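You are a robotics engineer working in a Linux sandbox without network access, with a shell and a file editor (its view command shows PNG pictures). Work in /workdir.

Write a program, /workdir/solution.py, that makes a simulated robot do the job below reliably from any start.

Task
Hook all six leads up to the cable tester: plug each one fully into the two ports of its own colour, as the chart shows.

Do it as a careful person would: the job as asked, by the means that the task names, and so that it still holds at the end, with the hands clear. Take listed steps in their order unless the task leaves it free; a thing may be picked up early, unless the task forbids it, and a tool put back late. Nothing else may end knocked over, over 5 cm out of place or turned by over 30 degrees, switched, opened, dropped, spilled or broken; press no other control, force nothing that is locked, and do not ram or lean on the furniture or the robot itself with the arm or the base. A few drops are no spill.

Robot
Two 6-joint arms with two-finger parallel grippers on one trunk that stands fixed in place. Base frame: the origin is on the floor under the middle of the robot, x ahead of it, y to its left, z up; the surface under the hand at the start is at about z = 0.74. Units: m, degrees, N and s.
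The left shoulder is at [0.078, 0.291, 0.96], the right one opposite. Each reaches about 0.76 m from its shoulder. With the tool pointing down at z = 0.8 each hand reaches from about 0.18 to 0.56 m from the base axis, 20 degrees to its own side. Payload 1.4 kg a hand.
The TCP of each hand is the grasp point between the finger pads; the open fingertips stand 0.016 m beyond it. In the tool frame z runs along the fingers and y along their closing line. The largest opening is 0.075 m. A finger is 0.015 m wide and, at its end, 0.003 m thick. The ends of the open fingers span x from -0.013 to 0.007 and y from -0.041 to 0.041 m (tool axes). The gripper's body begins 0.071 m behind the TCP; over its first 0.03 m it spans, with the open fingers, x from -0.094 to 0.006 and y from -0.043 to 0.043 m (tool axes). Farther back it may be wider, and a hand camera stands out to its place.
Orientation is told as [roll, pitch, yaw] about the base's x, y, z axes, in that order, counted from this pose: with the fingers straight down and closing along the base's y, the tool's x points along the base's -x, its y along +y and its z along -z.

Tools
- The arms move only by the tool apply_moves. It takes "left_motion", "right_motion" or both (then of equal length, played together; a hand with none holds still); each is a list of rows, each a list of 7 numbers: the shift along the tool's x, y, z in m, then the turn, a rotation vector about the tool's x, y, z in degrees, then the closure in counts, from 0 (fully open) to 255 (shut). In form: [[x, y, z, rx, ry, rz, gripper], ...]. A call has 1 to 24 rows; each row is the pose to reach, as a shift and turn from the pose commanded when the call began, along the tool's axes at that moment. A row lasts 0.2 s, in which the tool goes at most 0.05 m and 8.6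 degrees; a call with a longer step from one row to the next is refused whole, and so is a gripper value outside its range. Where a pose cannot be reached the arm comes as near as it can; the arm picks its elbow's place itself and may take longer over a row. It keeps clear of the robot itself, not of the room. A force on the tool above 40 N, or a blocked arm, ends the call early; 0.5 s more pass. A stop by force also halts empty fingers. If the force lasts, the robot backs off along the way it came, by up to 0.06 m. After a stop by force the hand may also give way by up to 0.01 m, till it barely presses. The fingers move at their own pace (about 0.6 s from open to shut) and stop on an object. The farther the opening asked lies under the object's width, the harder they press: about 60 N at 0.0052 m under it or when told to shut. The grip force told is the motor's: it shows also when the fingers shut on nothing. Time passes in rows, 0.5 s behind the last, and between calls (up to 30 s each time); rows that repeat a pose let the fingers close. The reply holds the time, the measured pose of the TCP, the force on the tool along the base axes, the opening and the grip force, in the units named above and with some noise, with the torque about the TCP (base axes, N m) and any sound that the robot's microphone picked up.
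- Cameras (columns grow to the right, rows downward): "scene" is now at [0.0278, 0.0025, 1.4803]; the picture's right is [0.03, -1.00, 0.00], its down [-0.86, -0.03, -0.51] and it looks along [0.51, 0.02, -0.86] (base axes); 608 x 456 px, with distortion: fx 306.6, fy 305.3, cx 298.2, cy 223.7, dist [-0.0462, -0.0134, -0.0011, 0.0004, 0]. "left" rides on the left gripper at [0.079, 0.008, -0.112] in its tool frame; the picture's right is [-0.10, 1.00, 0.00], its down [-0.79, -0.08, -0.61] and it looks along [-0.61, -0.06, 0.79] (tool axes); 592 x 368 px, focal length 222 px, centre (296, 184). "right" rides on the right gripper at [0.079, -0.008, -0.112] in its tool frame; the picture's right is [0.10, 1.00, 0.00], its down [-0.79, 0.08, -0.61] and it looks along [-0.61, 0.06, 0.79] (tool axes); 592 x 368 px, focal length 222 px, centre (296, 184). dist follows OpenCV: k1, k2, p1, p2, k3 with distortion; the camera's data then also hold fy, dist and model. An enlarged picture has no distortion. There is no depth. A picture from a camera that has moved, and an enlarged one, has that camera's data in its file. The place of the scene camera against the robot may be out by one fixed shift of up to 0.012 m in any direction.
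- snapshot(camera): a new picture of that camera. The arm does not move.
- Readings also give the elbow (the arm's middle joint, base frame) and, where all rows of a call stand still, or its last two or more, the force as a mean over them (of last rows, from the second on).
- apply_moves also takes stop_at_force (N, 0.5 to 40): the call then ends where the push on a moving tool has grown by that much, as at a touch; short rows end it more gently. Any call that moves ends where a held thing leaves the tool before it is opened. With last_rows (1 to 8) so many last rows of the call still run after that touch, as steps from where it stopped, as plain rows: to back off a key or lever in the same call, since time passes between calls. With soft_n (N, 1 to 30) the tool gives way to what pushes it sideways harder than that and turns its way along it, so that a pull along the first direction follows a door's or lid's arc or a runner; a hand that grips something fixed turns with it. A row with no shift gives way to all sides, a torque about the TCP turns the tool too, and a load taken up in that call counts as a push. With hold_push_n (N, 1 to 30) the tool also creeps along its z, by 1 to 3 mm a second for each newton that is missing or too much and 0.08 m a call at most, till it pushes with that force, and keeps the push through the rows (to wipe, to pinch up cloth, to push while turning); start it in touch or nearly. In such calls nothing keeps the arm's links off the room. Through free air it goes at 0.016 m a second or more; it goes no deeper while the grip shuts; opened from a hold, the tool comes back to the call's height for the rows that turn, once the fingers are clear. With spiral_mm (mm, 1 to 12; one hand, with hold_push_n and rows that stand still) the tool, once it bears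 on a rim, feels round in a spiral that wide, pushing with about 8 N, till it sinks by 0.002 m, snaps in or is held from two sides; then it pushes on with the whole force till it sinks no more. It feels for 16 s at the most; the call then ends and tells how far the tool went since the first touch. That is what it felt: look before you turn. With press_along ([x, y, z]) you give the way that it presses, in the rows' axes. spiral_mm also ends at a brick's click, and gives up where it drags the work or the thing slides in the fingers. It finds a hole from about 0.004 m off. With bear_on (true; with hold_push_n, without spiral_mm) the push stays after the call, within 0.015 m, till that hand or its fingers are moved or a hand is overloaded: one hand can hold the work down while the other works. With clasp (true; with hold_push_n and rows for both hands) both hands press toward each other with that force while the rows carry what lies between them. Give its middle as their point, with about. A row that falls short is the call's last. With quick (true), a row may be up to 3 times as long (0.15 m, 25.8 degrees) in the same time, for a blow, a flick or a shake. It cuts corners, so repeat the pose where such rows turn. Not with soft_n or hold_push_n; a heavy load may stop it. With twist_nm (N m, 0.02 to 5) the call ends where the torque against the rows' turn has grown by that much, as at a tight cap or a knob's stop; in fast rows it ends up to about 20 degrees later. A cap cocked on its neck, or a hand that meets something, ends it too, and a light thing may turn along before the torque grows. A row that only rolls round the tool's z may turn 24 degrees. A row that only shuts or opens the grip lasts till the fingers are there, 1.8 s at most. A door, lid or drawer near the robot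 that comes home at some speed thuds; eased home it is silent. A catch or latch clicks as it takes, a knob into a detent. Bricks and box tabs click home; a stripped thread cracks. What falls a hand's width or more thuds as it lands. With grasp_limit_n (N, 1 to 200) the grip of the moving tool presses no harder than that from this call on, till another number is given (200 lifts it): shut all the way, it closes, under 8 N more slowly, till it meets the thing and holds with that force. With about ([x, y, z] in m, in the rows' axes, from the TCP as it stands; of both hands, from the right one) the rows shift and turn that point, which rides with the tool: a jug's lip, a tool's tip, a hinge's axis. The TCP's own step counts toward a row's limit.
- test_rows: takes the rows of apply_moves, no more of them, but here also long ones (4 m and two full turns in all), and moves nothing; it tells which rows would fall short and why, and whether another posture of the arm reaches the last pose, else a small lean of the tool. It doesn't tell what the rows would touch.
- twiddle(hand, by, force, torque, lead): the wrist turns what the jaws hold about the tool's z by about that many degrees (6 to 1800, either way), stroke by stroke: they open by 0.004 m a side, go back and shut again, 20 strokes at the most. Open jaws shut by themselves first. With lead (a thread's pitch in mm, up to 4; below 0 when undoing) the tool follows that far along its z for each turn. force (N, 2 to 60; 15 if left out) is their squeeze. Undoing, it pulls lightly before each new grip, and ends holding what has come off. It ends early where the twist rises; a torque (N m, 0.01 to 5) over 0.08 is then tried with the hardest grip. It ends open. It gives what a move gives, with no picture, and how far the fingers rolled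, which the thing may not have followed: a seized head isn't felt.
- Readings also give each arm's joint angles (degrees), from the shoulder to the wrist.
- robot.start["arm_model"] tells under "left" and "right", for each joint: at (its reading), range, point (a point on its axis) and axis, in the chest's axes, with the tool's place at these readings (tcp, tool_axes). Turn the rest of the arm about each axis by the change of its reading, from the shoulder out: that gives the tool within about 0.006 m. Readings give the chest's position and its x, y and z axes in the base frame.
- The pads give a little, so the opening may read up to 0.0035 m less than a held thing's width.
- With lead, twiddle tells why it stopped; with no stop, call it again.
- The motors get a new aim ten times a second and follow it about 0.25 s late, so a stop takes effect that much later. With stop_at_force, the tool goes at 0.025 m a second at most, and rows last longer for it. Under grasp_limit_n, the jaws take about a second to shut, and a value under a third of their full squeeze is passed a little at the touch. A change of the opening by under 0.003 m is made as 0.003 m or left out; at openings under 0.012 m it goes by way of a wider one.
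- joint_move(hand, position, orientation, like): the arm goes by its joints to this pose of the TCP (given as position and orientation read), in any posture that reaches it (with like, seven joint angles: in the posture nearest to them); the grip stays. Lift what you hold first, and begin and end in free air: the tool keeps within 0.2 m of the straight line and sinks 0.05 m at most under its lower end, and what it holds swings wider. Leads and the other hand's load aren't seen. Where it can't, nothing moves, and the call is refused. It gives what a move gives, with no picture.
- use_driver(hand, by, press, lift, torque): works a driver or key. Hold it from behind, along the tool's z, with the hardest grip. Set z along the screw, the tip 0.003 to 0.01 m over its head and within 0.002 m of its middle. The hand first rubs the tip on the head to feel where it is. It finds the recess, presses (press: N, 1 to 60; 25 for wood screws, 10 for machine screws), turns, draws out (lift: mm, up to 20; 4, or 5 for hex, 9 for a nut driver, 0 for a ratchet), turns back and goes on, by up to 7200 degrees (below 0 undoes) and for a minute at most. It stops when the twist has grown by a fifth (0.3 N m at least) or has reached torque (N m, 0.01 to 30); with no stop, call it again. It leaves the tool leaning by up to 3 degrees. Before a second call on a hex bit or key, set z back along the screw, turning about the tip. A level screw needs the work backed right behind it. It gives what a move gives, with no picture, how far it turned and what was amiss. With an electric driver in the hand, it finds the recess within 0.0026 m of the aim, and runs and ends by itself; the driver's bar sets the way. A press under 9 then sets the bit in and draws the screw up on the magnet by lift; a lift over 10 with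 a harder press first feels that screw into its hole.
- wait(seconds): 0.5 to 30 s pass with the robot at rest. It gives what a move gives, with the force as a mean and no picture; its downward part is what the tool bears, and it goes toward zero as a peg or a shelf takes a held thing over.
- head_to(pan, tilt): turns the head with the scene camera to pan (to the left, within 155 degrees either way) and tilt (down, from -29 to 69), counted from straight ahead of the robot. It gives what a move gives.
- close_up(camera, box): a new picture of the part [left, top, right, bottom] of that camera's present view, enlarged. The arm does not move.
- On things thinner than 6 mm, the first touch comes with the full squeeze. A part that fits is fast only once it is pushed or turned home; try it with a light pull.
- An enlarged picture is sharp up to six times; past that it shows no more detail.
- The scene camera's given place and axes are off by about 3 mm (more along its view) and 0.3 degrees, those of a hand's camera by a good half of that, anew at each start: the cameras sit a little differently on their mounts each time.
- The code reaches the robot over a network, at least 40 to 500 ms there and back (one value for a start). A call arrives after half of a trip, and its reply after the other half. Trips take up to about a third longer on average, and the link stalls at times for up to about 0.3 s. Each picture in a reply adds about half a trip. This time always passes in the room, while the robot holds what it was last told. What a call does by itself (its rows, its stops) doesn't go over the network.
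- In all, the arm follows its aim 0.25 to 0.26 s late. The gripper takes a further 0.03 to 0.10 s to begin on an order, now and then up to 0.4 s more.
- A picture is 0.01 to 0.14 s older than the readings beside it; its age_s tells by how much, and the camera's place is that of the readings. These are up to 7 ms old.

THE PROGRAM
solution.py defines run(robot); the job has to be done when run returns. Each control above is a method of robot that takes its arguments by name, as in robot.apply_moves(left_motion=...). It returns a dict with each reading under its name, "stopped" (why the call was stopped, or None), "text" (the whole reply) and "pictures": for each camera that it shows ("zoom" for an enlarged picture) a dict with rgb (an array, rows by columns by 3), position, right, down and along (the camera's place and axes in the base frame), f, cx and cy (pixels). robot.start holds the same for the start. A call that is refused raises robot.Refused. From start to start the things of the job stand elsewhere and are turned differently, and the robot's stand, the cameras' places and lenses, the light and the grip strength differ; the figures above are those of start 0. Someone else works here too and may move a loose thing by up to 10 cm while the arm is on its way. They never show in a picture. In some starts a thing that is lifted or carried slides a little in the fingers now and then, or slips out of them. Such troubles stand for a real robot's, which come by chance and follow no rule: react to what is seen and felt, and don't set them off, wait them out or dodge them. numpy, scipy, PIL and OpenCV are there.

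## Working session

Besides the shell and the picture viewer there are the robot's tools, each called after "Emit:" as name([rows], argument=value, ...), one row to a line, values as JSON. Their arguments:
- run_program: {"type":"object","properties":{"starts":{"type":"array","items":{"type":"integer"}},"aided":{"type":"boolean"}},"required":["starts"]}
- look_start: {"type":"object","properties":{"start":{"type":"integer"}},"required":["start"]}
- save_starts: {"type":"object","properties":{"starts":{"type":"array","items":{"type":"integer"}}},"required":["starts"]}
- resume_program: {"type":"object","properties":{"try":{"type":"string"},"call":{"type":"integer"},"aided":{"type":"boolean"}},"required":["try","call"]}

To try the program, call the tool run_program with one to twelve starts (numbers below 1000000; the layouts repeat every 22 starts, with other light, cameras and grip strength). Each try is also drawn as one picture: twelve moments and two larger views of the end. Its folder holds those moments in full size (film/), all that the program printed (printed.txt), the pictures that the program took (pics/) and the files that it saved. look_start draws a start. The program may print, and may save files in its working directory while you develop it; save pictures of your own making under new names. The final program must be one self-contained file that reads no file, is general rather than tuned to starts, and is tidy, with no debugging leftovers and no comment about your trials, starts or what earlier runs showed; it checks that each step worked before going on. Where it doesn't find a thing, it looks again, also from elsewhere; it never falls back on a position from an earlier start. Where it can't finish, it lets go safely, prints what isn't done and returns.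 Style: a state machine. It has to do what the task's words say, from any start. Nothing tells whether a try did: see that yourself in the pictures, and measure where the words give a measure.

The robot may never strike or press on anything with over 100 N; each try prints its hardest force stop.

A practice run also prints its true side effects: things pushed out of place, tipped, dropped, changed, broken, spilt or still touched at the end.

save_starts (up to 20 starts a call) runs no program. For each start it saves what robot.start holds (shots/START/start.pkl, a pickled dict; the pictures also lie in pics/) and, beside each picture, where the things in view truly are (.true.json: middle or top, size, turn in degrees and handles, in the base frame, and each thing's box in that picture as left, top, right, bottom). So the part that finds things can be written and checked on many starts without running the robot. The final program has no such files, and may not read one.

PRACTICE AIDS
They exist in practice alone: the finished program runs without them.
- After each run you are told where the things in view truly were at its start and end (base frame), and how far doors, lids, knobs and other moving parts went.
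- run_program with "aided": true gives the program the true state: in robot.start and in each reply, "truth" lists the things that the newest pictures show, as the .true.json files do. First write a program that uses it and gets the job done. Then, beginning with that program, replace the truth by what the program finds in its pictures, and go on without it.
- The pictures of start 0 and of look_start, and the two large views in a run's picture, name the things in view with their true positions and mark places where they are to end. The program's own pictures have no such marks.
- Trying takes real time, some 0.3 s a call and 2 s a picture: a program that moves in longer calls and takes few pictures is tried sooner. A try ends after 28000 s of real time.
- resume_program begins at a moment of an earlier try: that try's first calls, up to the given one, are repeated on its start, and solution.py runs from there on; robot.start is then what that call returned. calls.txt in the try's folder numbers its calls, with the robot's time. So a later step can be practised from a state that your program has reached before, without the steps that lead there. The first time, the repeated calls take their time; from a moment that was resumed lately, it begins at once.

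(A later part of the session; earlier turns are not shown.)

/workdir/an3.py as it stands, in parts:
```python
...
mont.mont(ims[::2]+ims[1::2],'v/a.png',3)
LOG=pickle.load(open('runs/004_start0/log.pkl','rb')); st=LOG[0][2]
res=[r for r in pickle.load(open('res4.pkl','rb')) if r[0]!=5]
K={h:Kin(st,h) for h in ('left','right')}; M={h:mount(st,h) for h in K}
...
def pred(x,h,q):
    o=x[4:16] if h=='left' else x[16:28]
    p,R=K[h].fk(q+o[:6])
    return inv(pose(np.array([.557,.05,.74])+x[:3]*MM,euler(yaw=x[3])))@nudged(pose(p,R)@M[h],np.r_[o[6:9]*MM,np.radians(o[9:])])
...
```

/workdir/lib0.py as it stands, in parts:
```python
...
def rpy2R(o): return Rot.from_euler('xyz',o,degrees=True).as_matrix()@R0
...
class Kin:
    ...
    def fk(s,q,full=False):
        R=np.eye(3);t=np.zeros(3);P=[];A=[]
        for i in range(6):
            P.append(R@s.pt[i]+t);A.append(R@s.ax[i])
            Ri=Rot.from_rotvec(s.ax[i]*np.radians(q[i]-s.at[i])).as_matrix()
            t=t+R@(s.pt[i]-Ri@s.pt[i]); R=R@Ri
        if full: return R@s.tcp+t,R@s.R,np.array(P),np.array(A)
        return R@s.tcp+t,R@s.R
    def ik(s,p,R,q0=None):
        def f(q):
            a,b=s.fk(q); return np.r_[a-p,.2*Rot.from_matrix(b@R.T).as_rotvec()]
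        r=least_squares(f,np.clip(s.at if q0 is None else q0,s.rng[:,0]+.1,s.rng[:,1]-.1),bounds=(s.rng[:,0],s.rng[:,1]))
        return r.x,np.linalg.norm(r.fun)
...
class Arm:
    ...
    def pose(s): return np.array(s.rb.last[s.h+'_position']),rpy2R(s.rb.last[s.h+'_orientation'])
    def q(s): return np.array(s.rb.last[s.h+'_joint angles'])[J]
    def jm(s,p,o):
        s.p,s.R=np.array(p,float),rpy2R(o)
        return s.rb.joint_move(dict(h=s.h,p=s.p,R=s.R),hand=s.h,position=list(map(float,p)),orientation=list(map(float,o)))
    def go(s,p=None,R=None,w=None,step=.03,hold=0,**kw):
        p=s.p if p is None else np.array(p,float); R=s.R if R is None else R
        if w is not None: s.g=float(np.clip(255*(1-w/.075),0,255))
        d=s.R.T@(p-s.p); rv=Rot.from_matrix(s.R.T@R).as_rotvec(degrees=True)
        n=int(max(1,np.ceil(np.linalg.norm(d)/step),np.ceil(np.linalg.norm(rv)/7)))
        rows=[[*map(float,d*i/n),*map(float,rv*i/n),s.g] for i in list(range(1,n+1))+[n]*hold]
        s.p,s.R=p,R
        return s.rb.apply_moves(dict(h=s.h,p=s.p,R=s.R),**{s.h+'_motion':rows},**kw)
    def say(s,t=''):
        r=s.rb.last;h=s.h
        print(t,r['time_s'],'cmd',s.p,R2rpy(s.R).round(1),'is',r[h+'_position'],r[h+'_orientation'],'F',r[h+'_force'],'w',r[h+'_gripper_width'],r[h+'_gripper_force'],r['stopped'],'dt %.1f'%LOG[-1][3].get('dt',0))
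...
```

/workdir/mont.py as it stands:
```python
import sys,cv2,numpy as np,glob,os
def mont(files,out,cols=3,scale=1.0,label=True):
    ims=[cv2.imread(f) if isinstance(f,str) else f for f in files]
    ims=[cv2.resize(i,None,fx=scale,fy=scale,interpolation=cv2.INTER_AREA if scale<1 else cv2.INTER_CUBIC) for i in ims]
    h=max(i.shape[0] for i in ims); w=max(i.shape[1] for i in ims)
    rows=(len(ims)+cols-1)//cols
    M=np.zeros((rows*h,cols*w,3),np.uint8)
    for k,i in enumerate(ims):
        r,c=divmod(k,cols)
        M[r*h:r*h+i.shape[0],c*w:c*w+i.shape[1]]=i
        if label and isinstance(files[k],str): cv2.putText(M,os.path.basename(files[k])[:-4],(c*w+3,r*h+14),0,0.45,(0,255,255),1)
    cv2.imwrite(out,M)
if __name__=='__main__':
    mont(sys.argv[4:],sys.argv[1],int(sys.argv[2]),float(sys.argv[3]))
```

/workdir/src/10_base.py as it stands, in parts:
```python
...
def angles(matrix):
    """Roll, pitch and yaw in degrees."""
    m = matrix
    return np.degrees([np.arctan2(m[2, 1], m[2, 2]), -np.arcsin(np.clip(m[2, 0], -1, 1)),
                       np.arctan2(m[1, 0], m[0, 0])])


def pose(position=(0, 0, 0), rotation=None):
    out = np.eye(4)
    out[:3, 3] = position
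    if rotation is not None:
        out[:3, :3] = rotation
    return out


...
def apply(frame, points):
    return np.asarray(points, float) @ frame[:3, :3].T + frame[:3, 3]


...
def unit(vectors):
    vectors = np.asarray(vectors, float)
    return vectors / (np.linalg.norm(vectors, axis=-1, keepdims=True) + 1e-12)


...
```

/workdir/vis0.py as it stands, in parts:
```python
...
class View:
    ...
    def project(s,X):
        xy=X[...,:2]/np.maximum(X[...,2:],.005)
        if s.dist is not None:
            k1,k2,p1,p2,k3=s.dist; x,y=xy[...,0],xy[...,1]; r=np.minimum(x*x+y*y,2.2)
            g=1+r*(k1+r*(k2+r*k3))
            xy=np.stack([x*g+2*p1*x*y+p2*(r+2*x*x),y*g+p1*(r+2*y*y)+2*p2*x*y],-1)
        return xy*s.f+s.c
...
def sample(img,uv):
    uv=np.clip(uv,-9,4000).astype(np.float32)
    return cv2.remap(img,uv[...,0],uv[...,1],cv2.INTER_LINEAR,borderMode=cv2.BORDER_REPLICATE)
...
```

View /workdir/v/a.png

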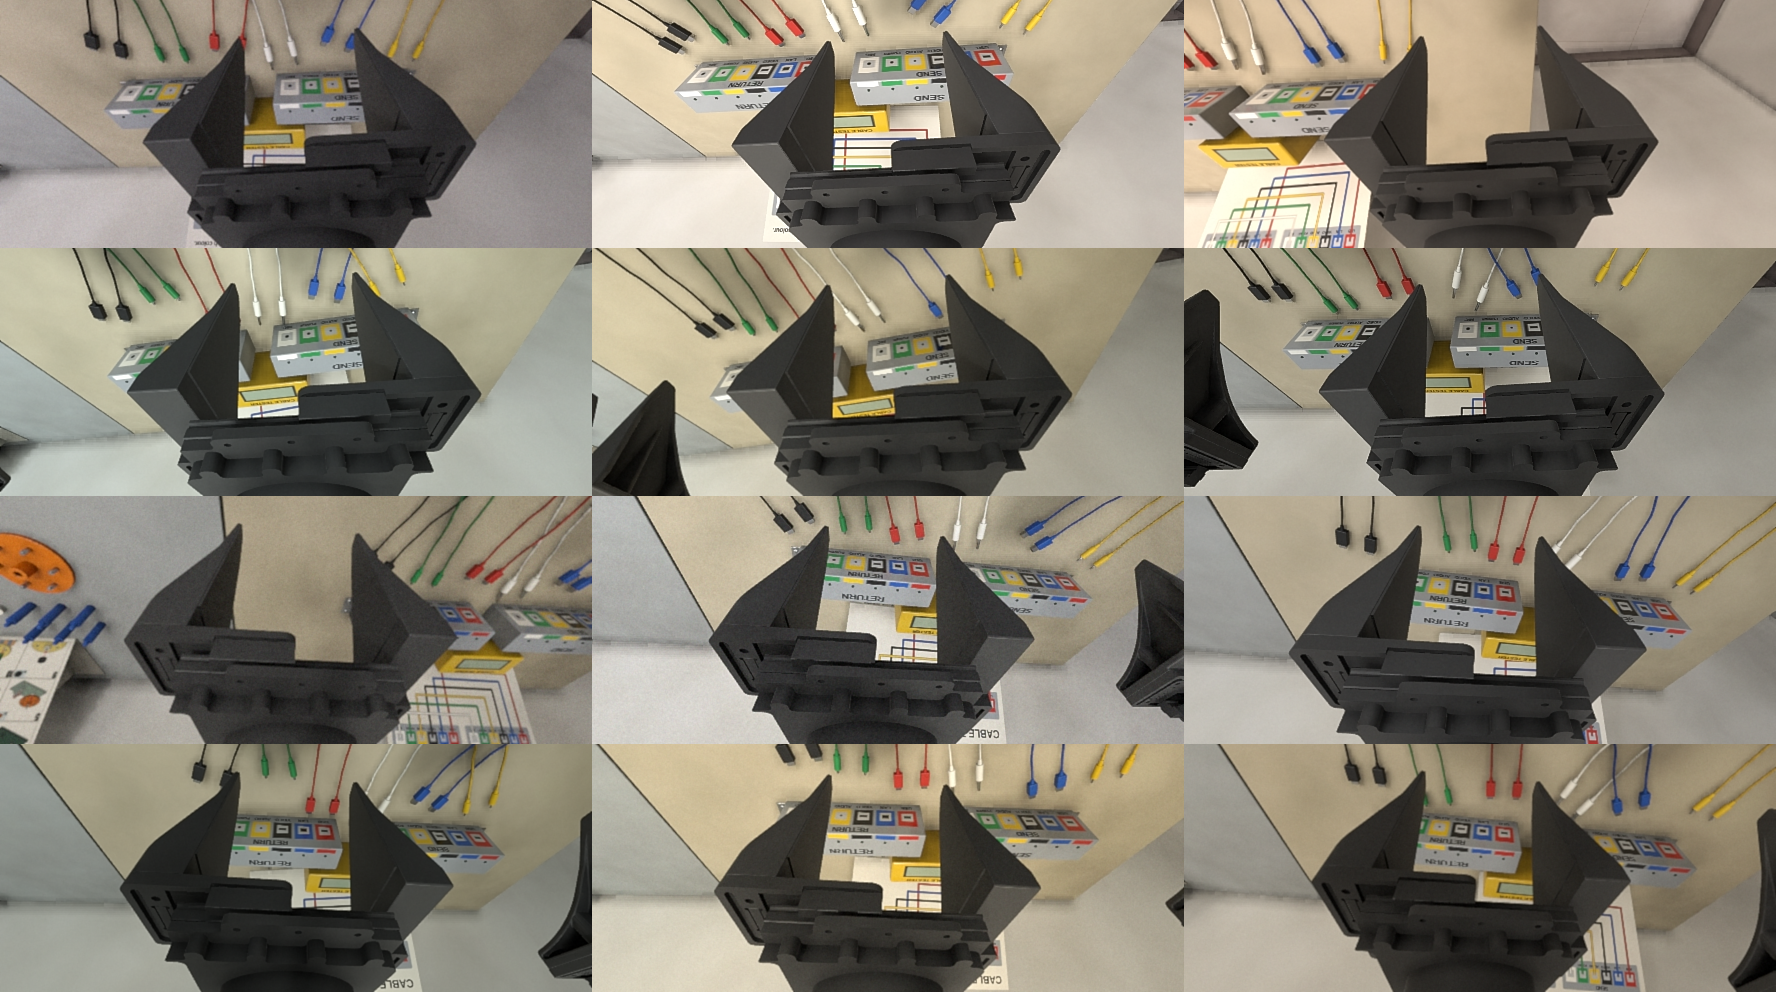

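```bash
cd /workdir && cat lib0.py - > solution.py <<'EOF'
def proj(p,X):
    d=np.array(X)-p['position']; z=d@p['along']
    return np.array([p['cx']+p['f']*(d@p['right'])/z,p['cy']+p['f']*(d@p['down'])/z])
def main(rb):
    L=Arm(rb,'left'); R=Arm(rb,'right')
    L.jm([.30,.47,.85],[0,10,0])
    R.jm([.30,-.36,.85],[0,10,0])
    for A in (L,R):
        for w in (.075,.045,.014):
            A.go(w=w); A.say(); rb.snapshot(camera=A.h); rb.close_up(camera=A.h,box=[116,110,484,340])
    L.jm([.45,.2,.86],[0,-40,0])
    L.go([.47,.2,.78],hold=2); L.say()
    R.jm([.45,-.05,.86],[0,-40,60])
    R.go([.47,.04,.83],rpy2R([0,-45,55]),w=.075,hold=2); R.say()
    rb.wait(seconds=2); L.say()
    rb.snapshot(camera='left')
    p=rb.snapshot(camera='right')['pictures']['right']
    u,v=proj(p,[.44,.2,.83]); rb.close_up(camera='right',box=[int(u-128),int(v-80),min(592,int(u+128)),int(v+80)])
    R.go([.40,.0,.86],rpy2R([0,-55,70]),hold=2); R.say()
    rb.wait(seconds=2)
    p=rb.snapshot(camera='right')['pictures']['right']
    rb.close_up(camera='scene',box=[130,100,330,250])
EOF
```

```text
(no output)
```

Emit:
run_program(starts=[0], aided=true)

```text
start 0: the program ran to its end; ended at 23 s after 32 calls; force stops 0; side effects: none; picture: runs/006_start0/film.png
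truly, at the start (base frame, m): white lead middle [0.341, 0.076, 0.743]; white plug middle [0.49, 0.124, 0.747], turned -81.0 degrees; white plug middle [0.501, 0.073, 0.747], turned -87.0 degrees; yellow lead middle [0.359, 0.368, 0.742]; yellow plug middle [0.507, 0.377, 0.746], turned -97.0 degrees; yellow plug middle [0.501, 0.326, 0.746], turned -97.0 degrees; green lead middle [0.34, -0.122, 0.743]; green plug middle [0.485, -0.103, 0.746], turned -93.0 degrees; green plug middle [0.48, -0.154, 0.746], turned -96.0 degrees; blue lead middle [0.329, 0.268, 0.742]; blue plug middle [0.473, 0.241, 0.747], turned -111.0 degrees; blue plug middle [0.455, 0.192, 0.747], turned -111.0 degrees; red lead middle [0.324, 0.037, 0.743]; red plug middle [0.467, 0.021, 0.746], turned -109.0 degrees; red plug middle [0.457, -0.03, 0.746], turned -104.0 degrees; black lead middle [0.324, -0.186, 0.743]
truly, at the end (base frame, m): white lead middle [0.341, 0.076, 0.743]; white plug middle [0.49, 0.124, 0.747], turned -81.0 degrees; white plug middle [0.501, 0.073, 0.747], turned -87.0 degrees; yellow lead middle [0.359, 0.368, 0.742]; yellow plug middle [0.507, 0.377, 0.746], turned -97.0 degrees; yellow plug middle [0.501, 0.326, 0.746], turned -97.0 degrees; green lead middle [0.34, -0.122, 0.743]; blue lead middle [0.329, 0.268, 0.742]; blue plug middle [0.473, 0.241, 0.747], turned -111.0 degrees; blue plug middle [0.455, 0.192, 0.747], turned -111.0 degrees; red lead middle [0.324, 0.037, 0.743]; red plug middle [0.467, 0.021, 0.746], turned -109.0 degrees; red plug middle [0.457, -0.03, 0.746], turned -104.0 degrees; black lead middle [0.324, -0.186, 0.743]; black plug middle [0.441, -0.274, 0.746], turned -119.0 degrees; chart middle [0.845, 0.051, 0.873], turned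 -93.0 degrees
 3.2 cmd [0.3  0.47 0.85] [ 0. 10.  0.] is [0.2993, 0.4692, 0.8511] [0.1, 10.0, 0.4] F [-1.5, -0.6, -0.3] w 0.0749 0.1 None dt 0.5
 4.5 cmd [0.3  0.47 0.85] [ 0. 10.  0.] is [0.2991, 0.4691, 0.8508] [0.1, 10.2, 0.4] F [-2.8, -0.9, -0.1] w 0.045 0.0 None dt 0.6
 5.7 cmd [0.3  0.47 0.85] [ 0. 10.  0.] is [0.2989, 0.469, 0.8502] [0.0, 10.2, 0.4] F [-3.8, -0.9, 0.3] w 0.014 0.0 None dt 0.5
 6.8 cmd [ 0.3  -0.36  0.85] [ 0. 10.  0.] is [0.2995, -0.3587, 0.8509] [0.6, 10.2, 0.3] F [1.5, 0.1, 0.5] w 0.0749 0.1 None dt 0.4
 8.0 cmd [ 0.3  -0.36  0.85] [ 0. 10.  0.] is [0.2996, -0.3582, 0.8508] [0.6, 10.2, 0.5] F [-1.9, -0.4, 1.1] w 0.045 0.1 None dt 0.6
 9.2 cmd [ 0.3  -0.36  0.85] [ 0. 10.  0.] is [0.2994, -0.3589, 0.8508] [0.6, 10.2, 0.3] F [-0.3, 0.4, 0.9] w 0.014 0.0 None dt 0.5
 12.4 cmd [0.47 0.2  0.78] [  0. -40.   0.] is [0.4667, 0.1998, 0.7787] [0.2, -39.2, -0.1] F [-3.2, 0.6, 1.3] w 0.014 0.1 None dt 1.1
 15.4 cmd [0.47 0.04 0.83] [  0. -45.  55.] is [0.4664, 0.0398, 0.8292] [0.2, -44.4, 55.5] F [-2.1, -1.8, 0.0] w 0.0749 0.1 None dt 1.0
 18.0 cmd [0.47 0.2  0.78] [  0. -40.   0.] is [0.4672, 0.1993, 0.779] [0.2, -39.3, -0.1] F [-3.1, 0.9, 2.2] w 0.014 0.1 None dt 1.3
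 20.0 cmd [0.4  0.   0.86] [ -0. -55.  70.] is [0.3994, -0.0022, 0.8551] [0.9, -54.3, 68.6] F [3.1, 2.1, -1.8] w 0.0749 0.1 None dt 0.9
real 18.031995058059692
```

```bash
cd /workdir && python3 mont.py v/a.png 3 1 $(ls runs/006_start0/pics/*.png | sed -n '5p;9p;11p;15,20p')
```

```text
(no output)
```

View /workdir/v/a.png

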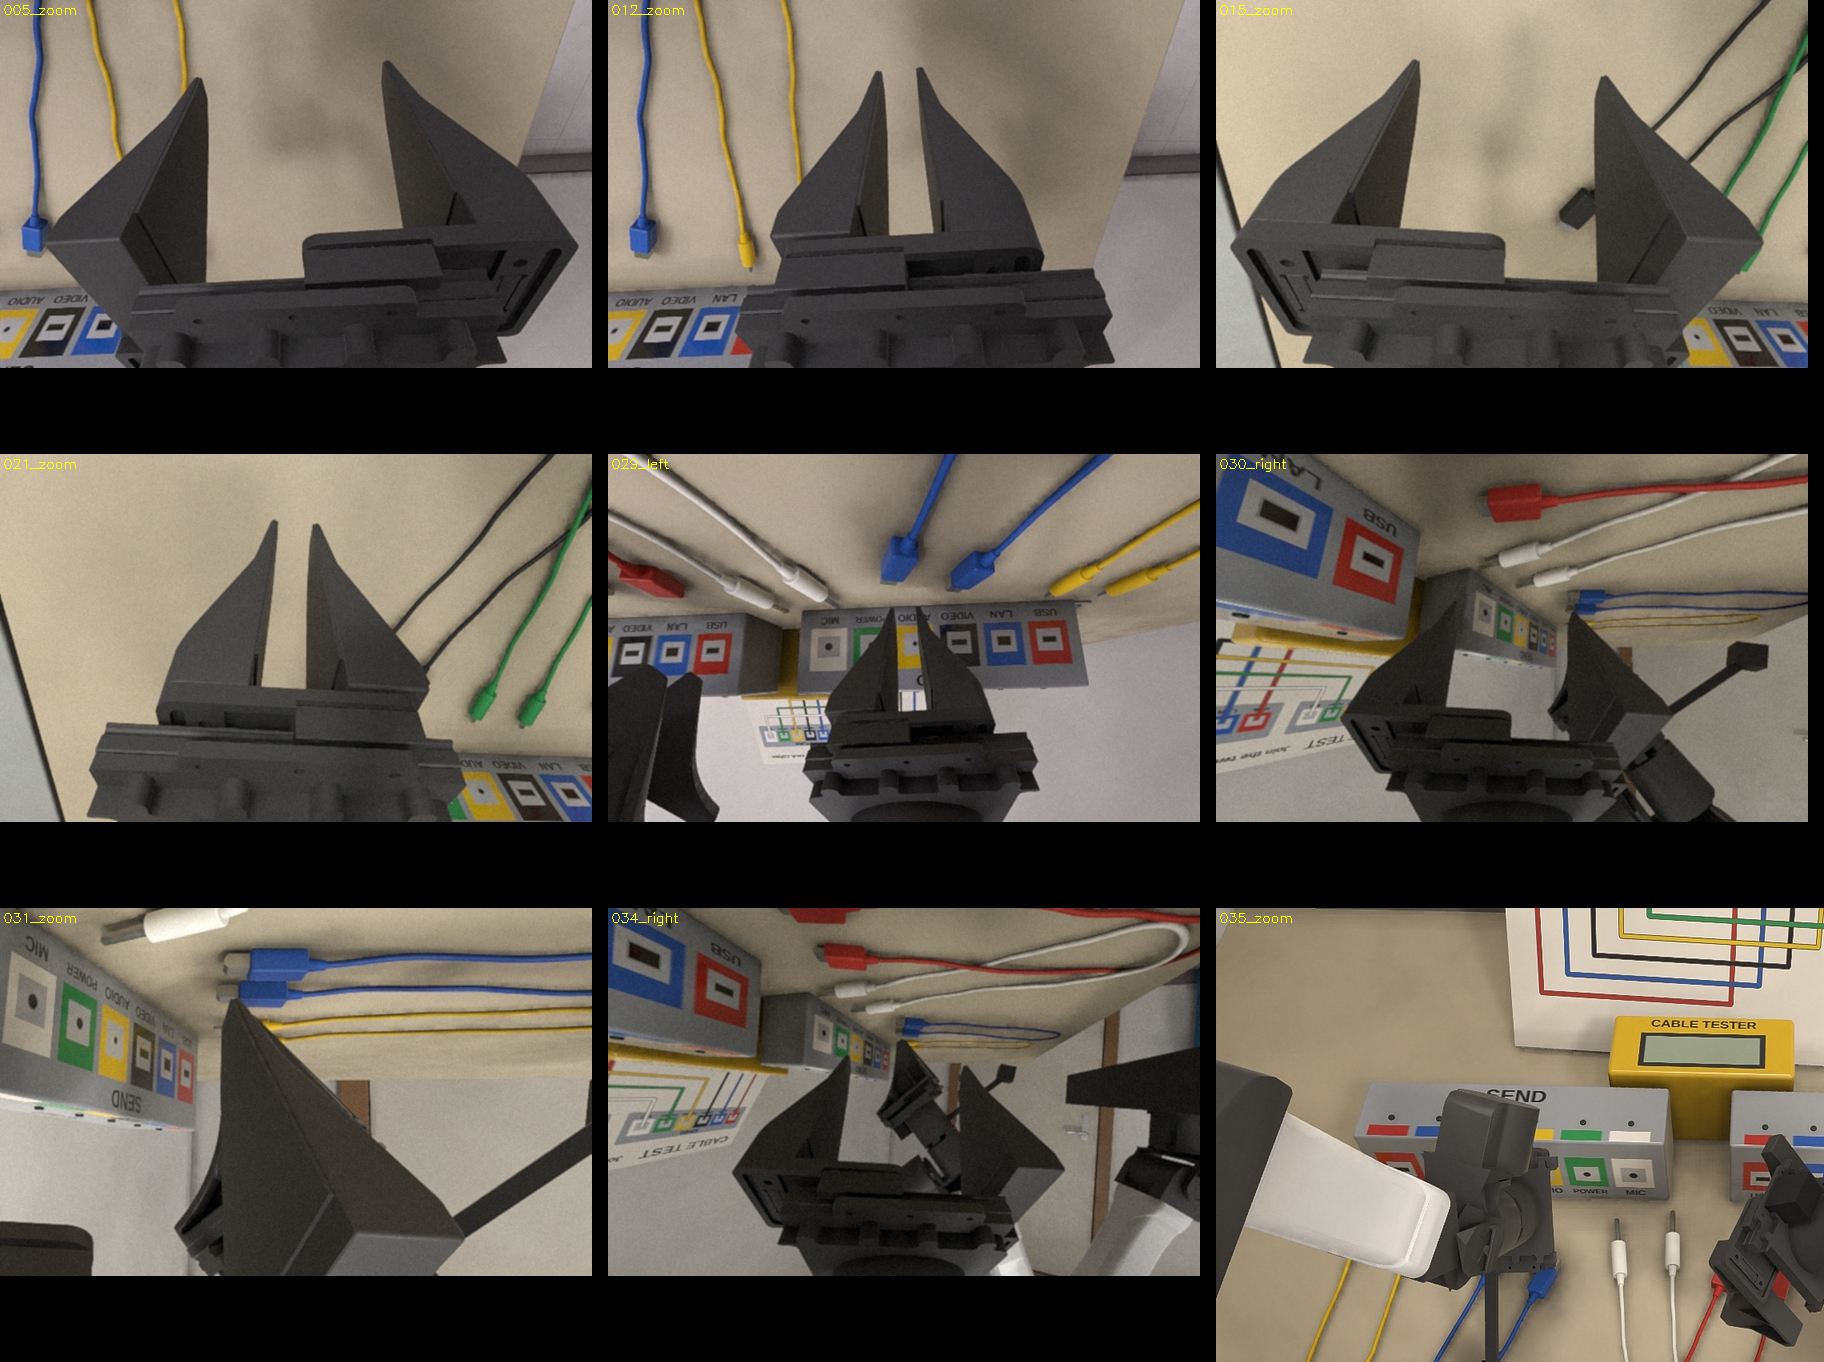

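```bash
cd /workdir && cat > an4.py <<'EOF'
import io,contextlib
with contextlib.redirect_stdout(io.StringIO()): exec(open('an3.py').read())
def true_cam(h,read):
    T=read@inv(M[h]); q,e=K[h].ik(T[:3,:3+1][:,3],T[:3,:3]); return pred(x,h,q)
L6=pickle.load(open('runs/006_start0/log.pkl','rb'))
Z=[(l[1]['camera'],View(l[2]['pictures']['zoom'])) for l in L6 if l[0]=='close_up'][:6]
TIP={}
for h in ('left','right'):
    rays=[]
    for (hh,v),w in zip([z for z in Z if z[0]==h],(.0749,.045,.014)):
        g=v.rgb.max(2); out=[]
        for sg in (-1,1):
            uv=v.project(apply(inv(M[h]),[.005,sg*(w/2+.0015),.015])).round().astype(int)
            sub=cv2.resize(g[uv[1]-20:uv[1]+20,uv[0]-15:uv[0]+15],None,fx=4,fy=4,interpolation=cv2.INTER_CUBIC)<125
            yy,xx=np.nonzero(sub); top=yy.min(); u=xx[yy<top+10].mean()
            p=np.array([uv[0]-15+(u+.5)/4-.5,uv[1]-20+top/4-.5])
            rays.append((sg,w,M[h][:3,:3]@np.r_[(p-v.c)/v.f,1]))
    def f(p): return np.concatenate([np.cross(unit(d),p[:3]+[0,sg*(w/2+p[3]),0]-M[h][:3,3]) for sg,w,d in rays])*1000
    r=least_squares(f,[0,0,.016,.0015]); print(h,r.x*1000,r.fun); TIP[h]=r.x
L3=pickle.load(open('runs/003_start0/log.pkl','rb'))
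vl=View(L3[-3][2]['pictures']['left']); vr=View(L3[-1][2]['pictures']['zoom'])
ims=[]
for vl,vr,w in ((vl,vr,.015),(View([l for l in L6 if l[0]=='snapshot' and l[1]['camera']=='left'][-1][2]['pictures']['left']),View(L6[-2][2]['pictures']['right']),.014)):
    T=true_cam('left',vl.read)@inv(M['left']); C=true_cam('right',vr.read)
    print(T[:3,3]*1000,angles(T[:3,:3]@np.diag([-1,1,-1])), apply(T,TIP['left'][:3])*1000)
    F=T@pose(TIP['left'][:3],(rpy2R([0,-40,0])).T)
    s,t=np.meshgrid(np.arange(-160,60,.25),np.arange(150,-20,-.25))
    X=np.stack([s,0*s-w/2*1000,t],-1)*MM
    im=np.ascontiguousarray((255*(sample(vr.rgb,vr.project(apply(inv(C)@F,X)))/255)**.6).astype(np.uint8)[:,:,::-1])
    for k in range(0,880,40):
        for j in range(0,680,40): cv2.circle(im,(k,j),1,(255,0,255),-1)
    cv2.circle(im,(640,600),3,(0,0,255),-1)
    ims.append(im)
mont.mont(ims,'v/a.png',2)
EOF
python3 an4.py
```

```text
left [16.9   0.66  3.66 -0.47] [ 0.05 -3.06 -1.12 -2.1  -2.64 -0.44  0.6   2.9   1.04  0.1  -2.72  0.42 -0.65  2.92 -0.03  1.53  2.78  0.83]
right [ 6.87  1.63 15.34  1.58] [-0.    0.06  0.01  0.02 -0.01  0.01 -0.01 -0.03 -0.01 -0.05 -0.08 -0.01  0.    0.05  0.    0.02  0.    0.01]
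[-109.79  142.34   16.45] [ -0.64 -26.55 -18.21] [-122.41  147.14    5.62]
[-92.13 146.45  45.71] [ -2.78 -41.34   3.68] [-102.39  146.27   31.78]
```

View /workdir/v/a.png

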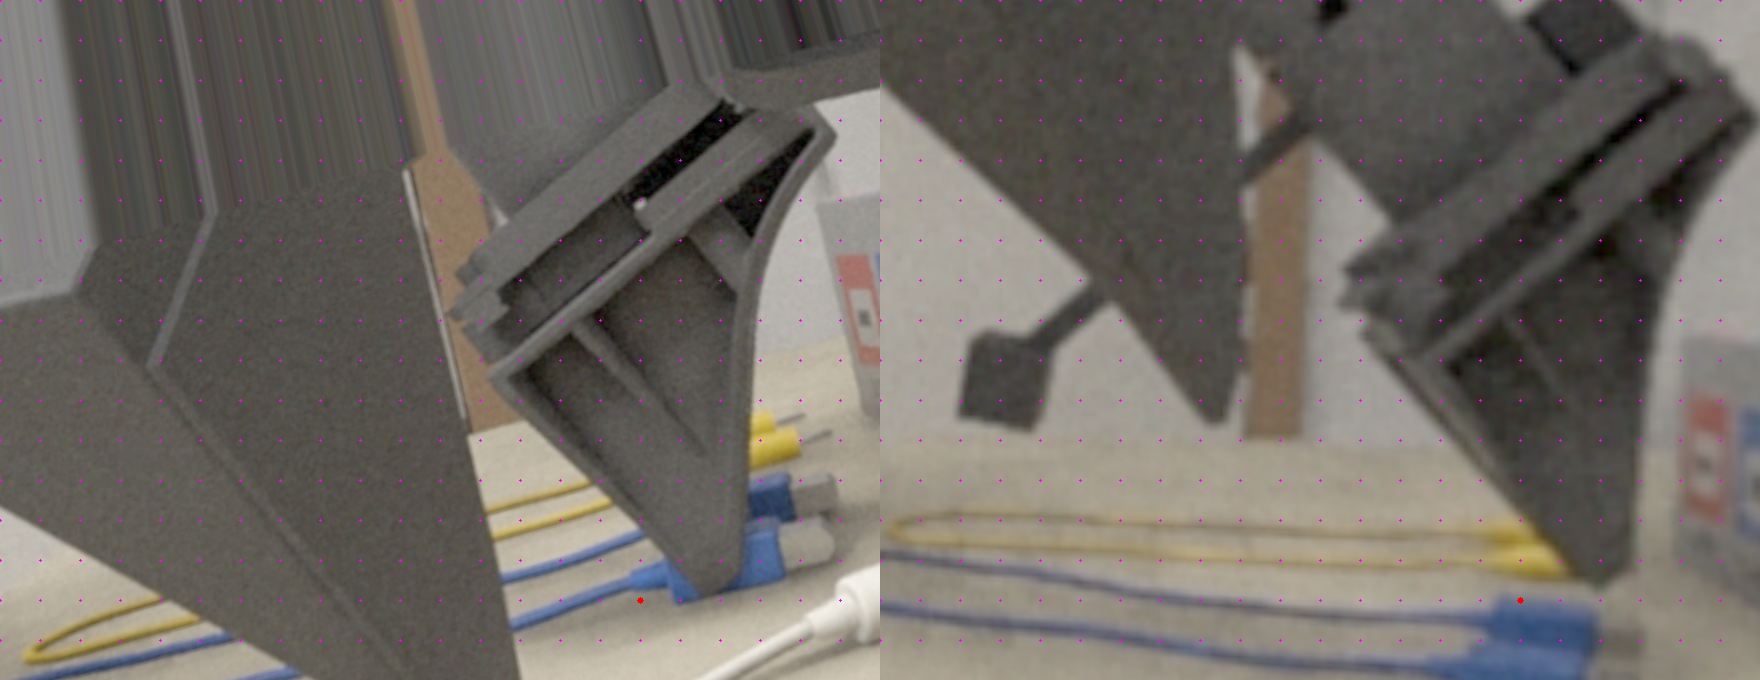

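```bash
cd /workdir && cat > an5.py <<'EOF'
from lib0 import *
import matplotlib; matplotlib.use('Agg'); import matplotlib.pyplot as plt
LOG=pickle.load(open('runs/004_start0/log.pkl','rb'))
K={h:Kin(LOG[0][2],h) for h in ('left','right')}
np.set_printoptions(precision=2)
D=[]
for i,(n,k,r,x) in enumerate(LOG[:-1]):
    if n=='apply_moves':
        h=x['h']; q=np.array(r[h+'_joint angles'])[J]
        qc,e=K[h].ik(x['p'],x['R'],q)
        p,R,P,A=K[h].fk(q,True)
        Jm=np.r_[np.cross(A,p-P).T,A.T]
        tau=Jm.T@np.r_[r[h+'_force'],r[h+'_ft_torque']]
        D.append((q-qc,tau))
D=np.array(D)
f,ax=plt.subplots(2,3,figsize=(12,7))
for j in range(6): ax.flat[j].plot(D[:,0,j],D[:,1,j],'.'); ax.flat[j].grid()
plt.savefig('v/a.png')
EOF
python3 an5.py 2>&1 | tail -3
```

```text
    import matplotlib; matplotlib.use('Agg'); import matplotlib.pyplot as plt
    ^^^^^^^^^^^^^^^^^
ModuleNotFoundError: No module named 'matplotlib'
```

View /workdir/v/a.png

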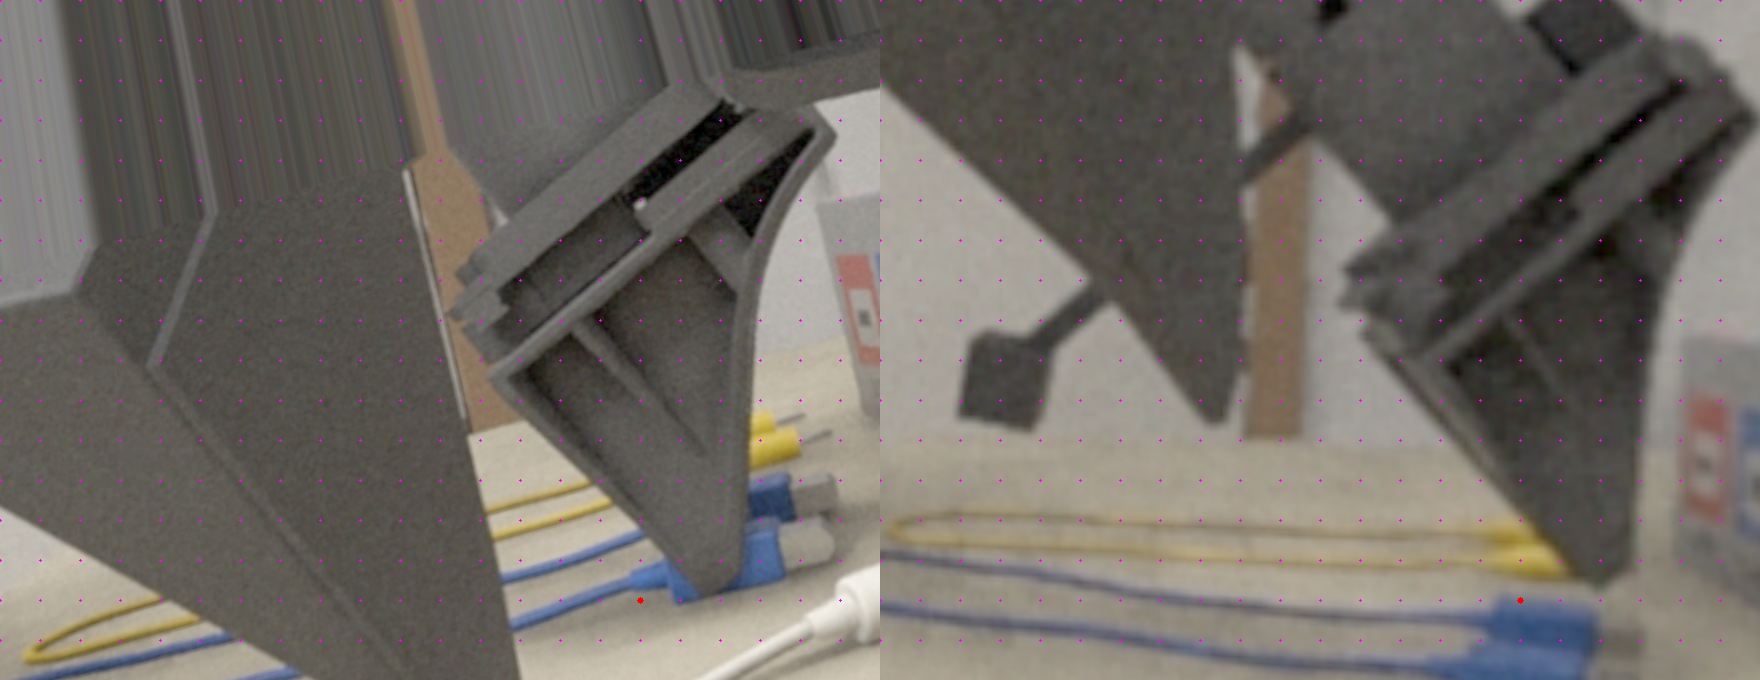

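```bash
cd /workdir && cat >> mont.py <<'EOF'
def plot(x,ys,w=400,h=300,line=False):
    im=np.full((h,w,3),255,np.uint8); ys=np.atleast_2d(ys); x=np.asarray(x,float)
    x0,x1,y0,y1=x.min(),x.max(),ys.min(),ys.max()
    X=lambda a:int(20+(a-x0)/(x1-x0+1e-9)*(w-40)); Y=lambda a:int(h-20-(a-y0)/(y1-y0+1e-9)*(h-40))
    cv2.line(im,(X(0),0),(X(0),h),(200,)*3); cv2.line(im,(0,Y(0)),(w,Y(0)),(200,)*3)
    for y,c in zip(ys,[(200,0,0),(0,150,0),(0,0,220),(0,150,200),(150,0,150),(0,0,0)]):
        for i,(a,b) in enumerate(zip(x,y)):
            cv2.circle(im,(X(a),Y(b)),2,c,-1)
            if line and i: cv2.line(im,(X(x[i-1]),Y(y[i-1])),(X(a),Y(b)),c)
    cv2.putText(im,'x %.3g..%.3g y %.3g..%.3g'%(x0,x1,y0,y1),(5,12),0,.42,(0,0,0)); cv2.rectangle(im,(0,0),(w-1,h-1),(0,0,0))
    return im
EOF
sed -i '/matplotlib/d;/plt\./d;/ax.flat/d' an5.py; cat >> an5.py <<'EOF'
import mont
mont.mont([mont.plot(D[:,0,j],D[:,1,j]) for j in range(6)],'v/a.png',3)
EOF
python3 an5.py 2>&1 | tail -3
```

```text
(no output)
```

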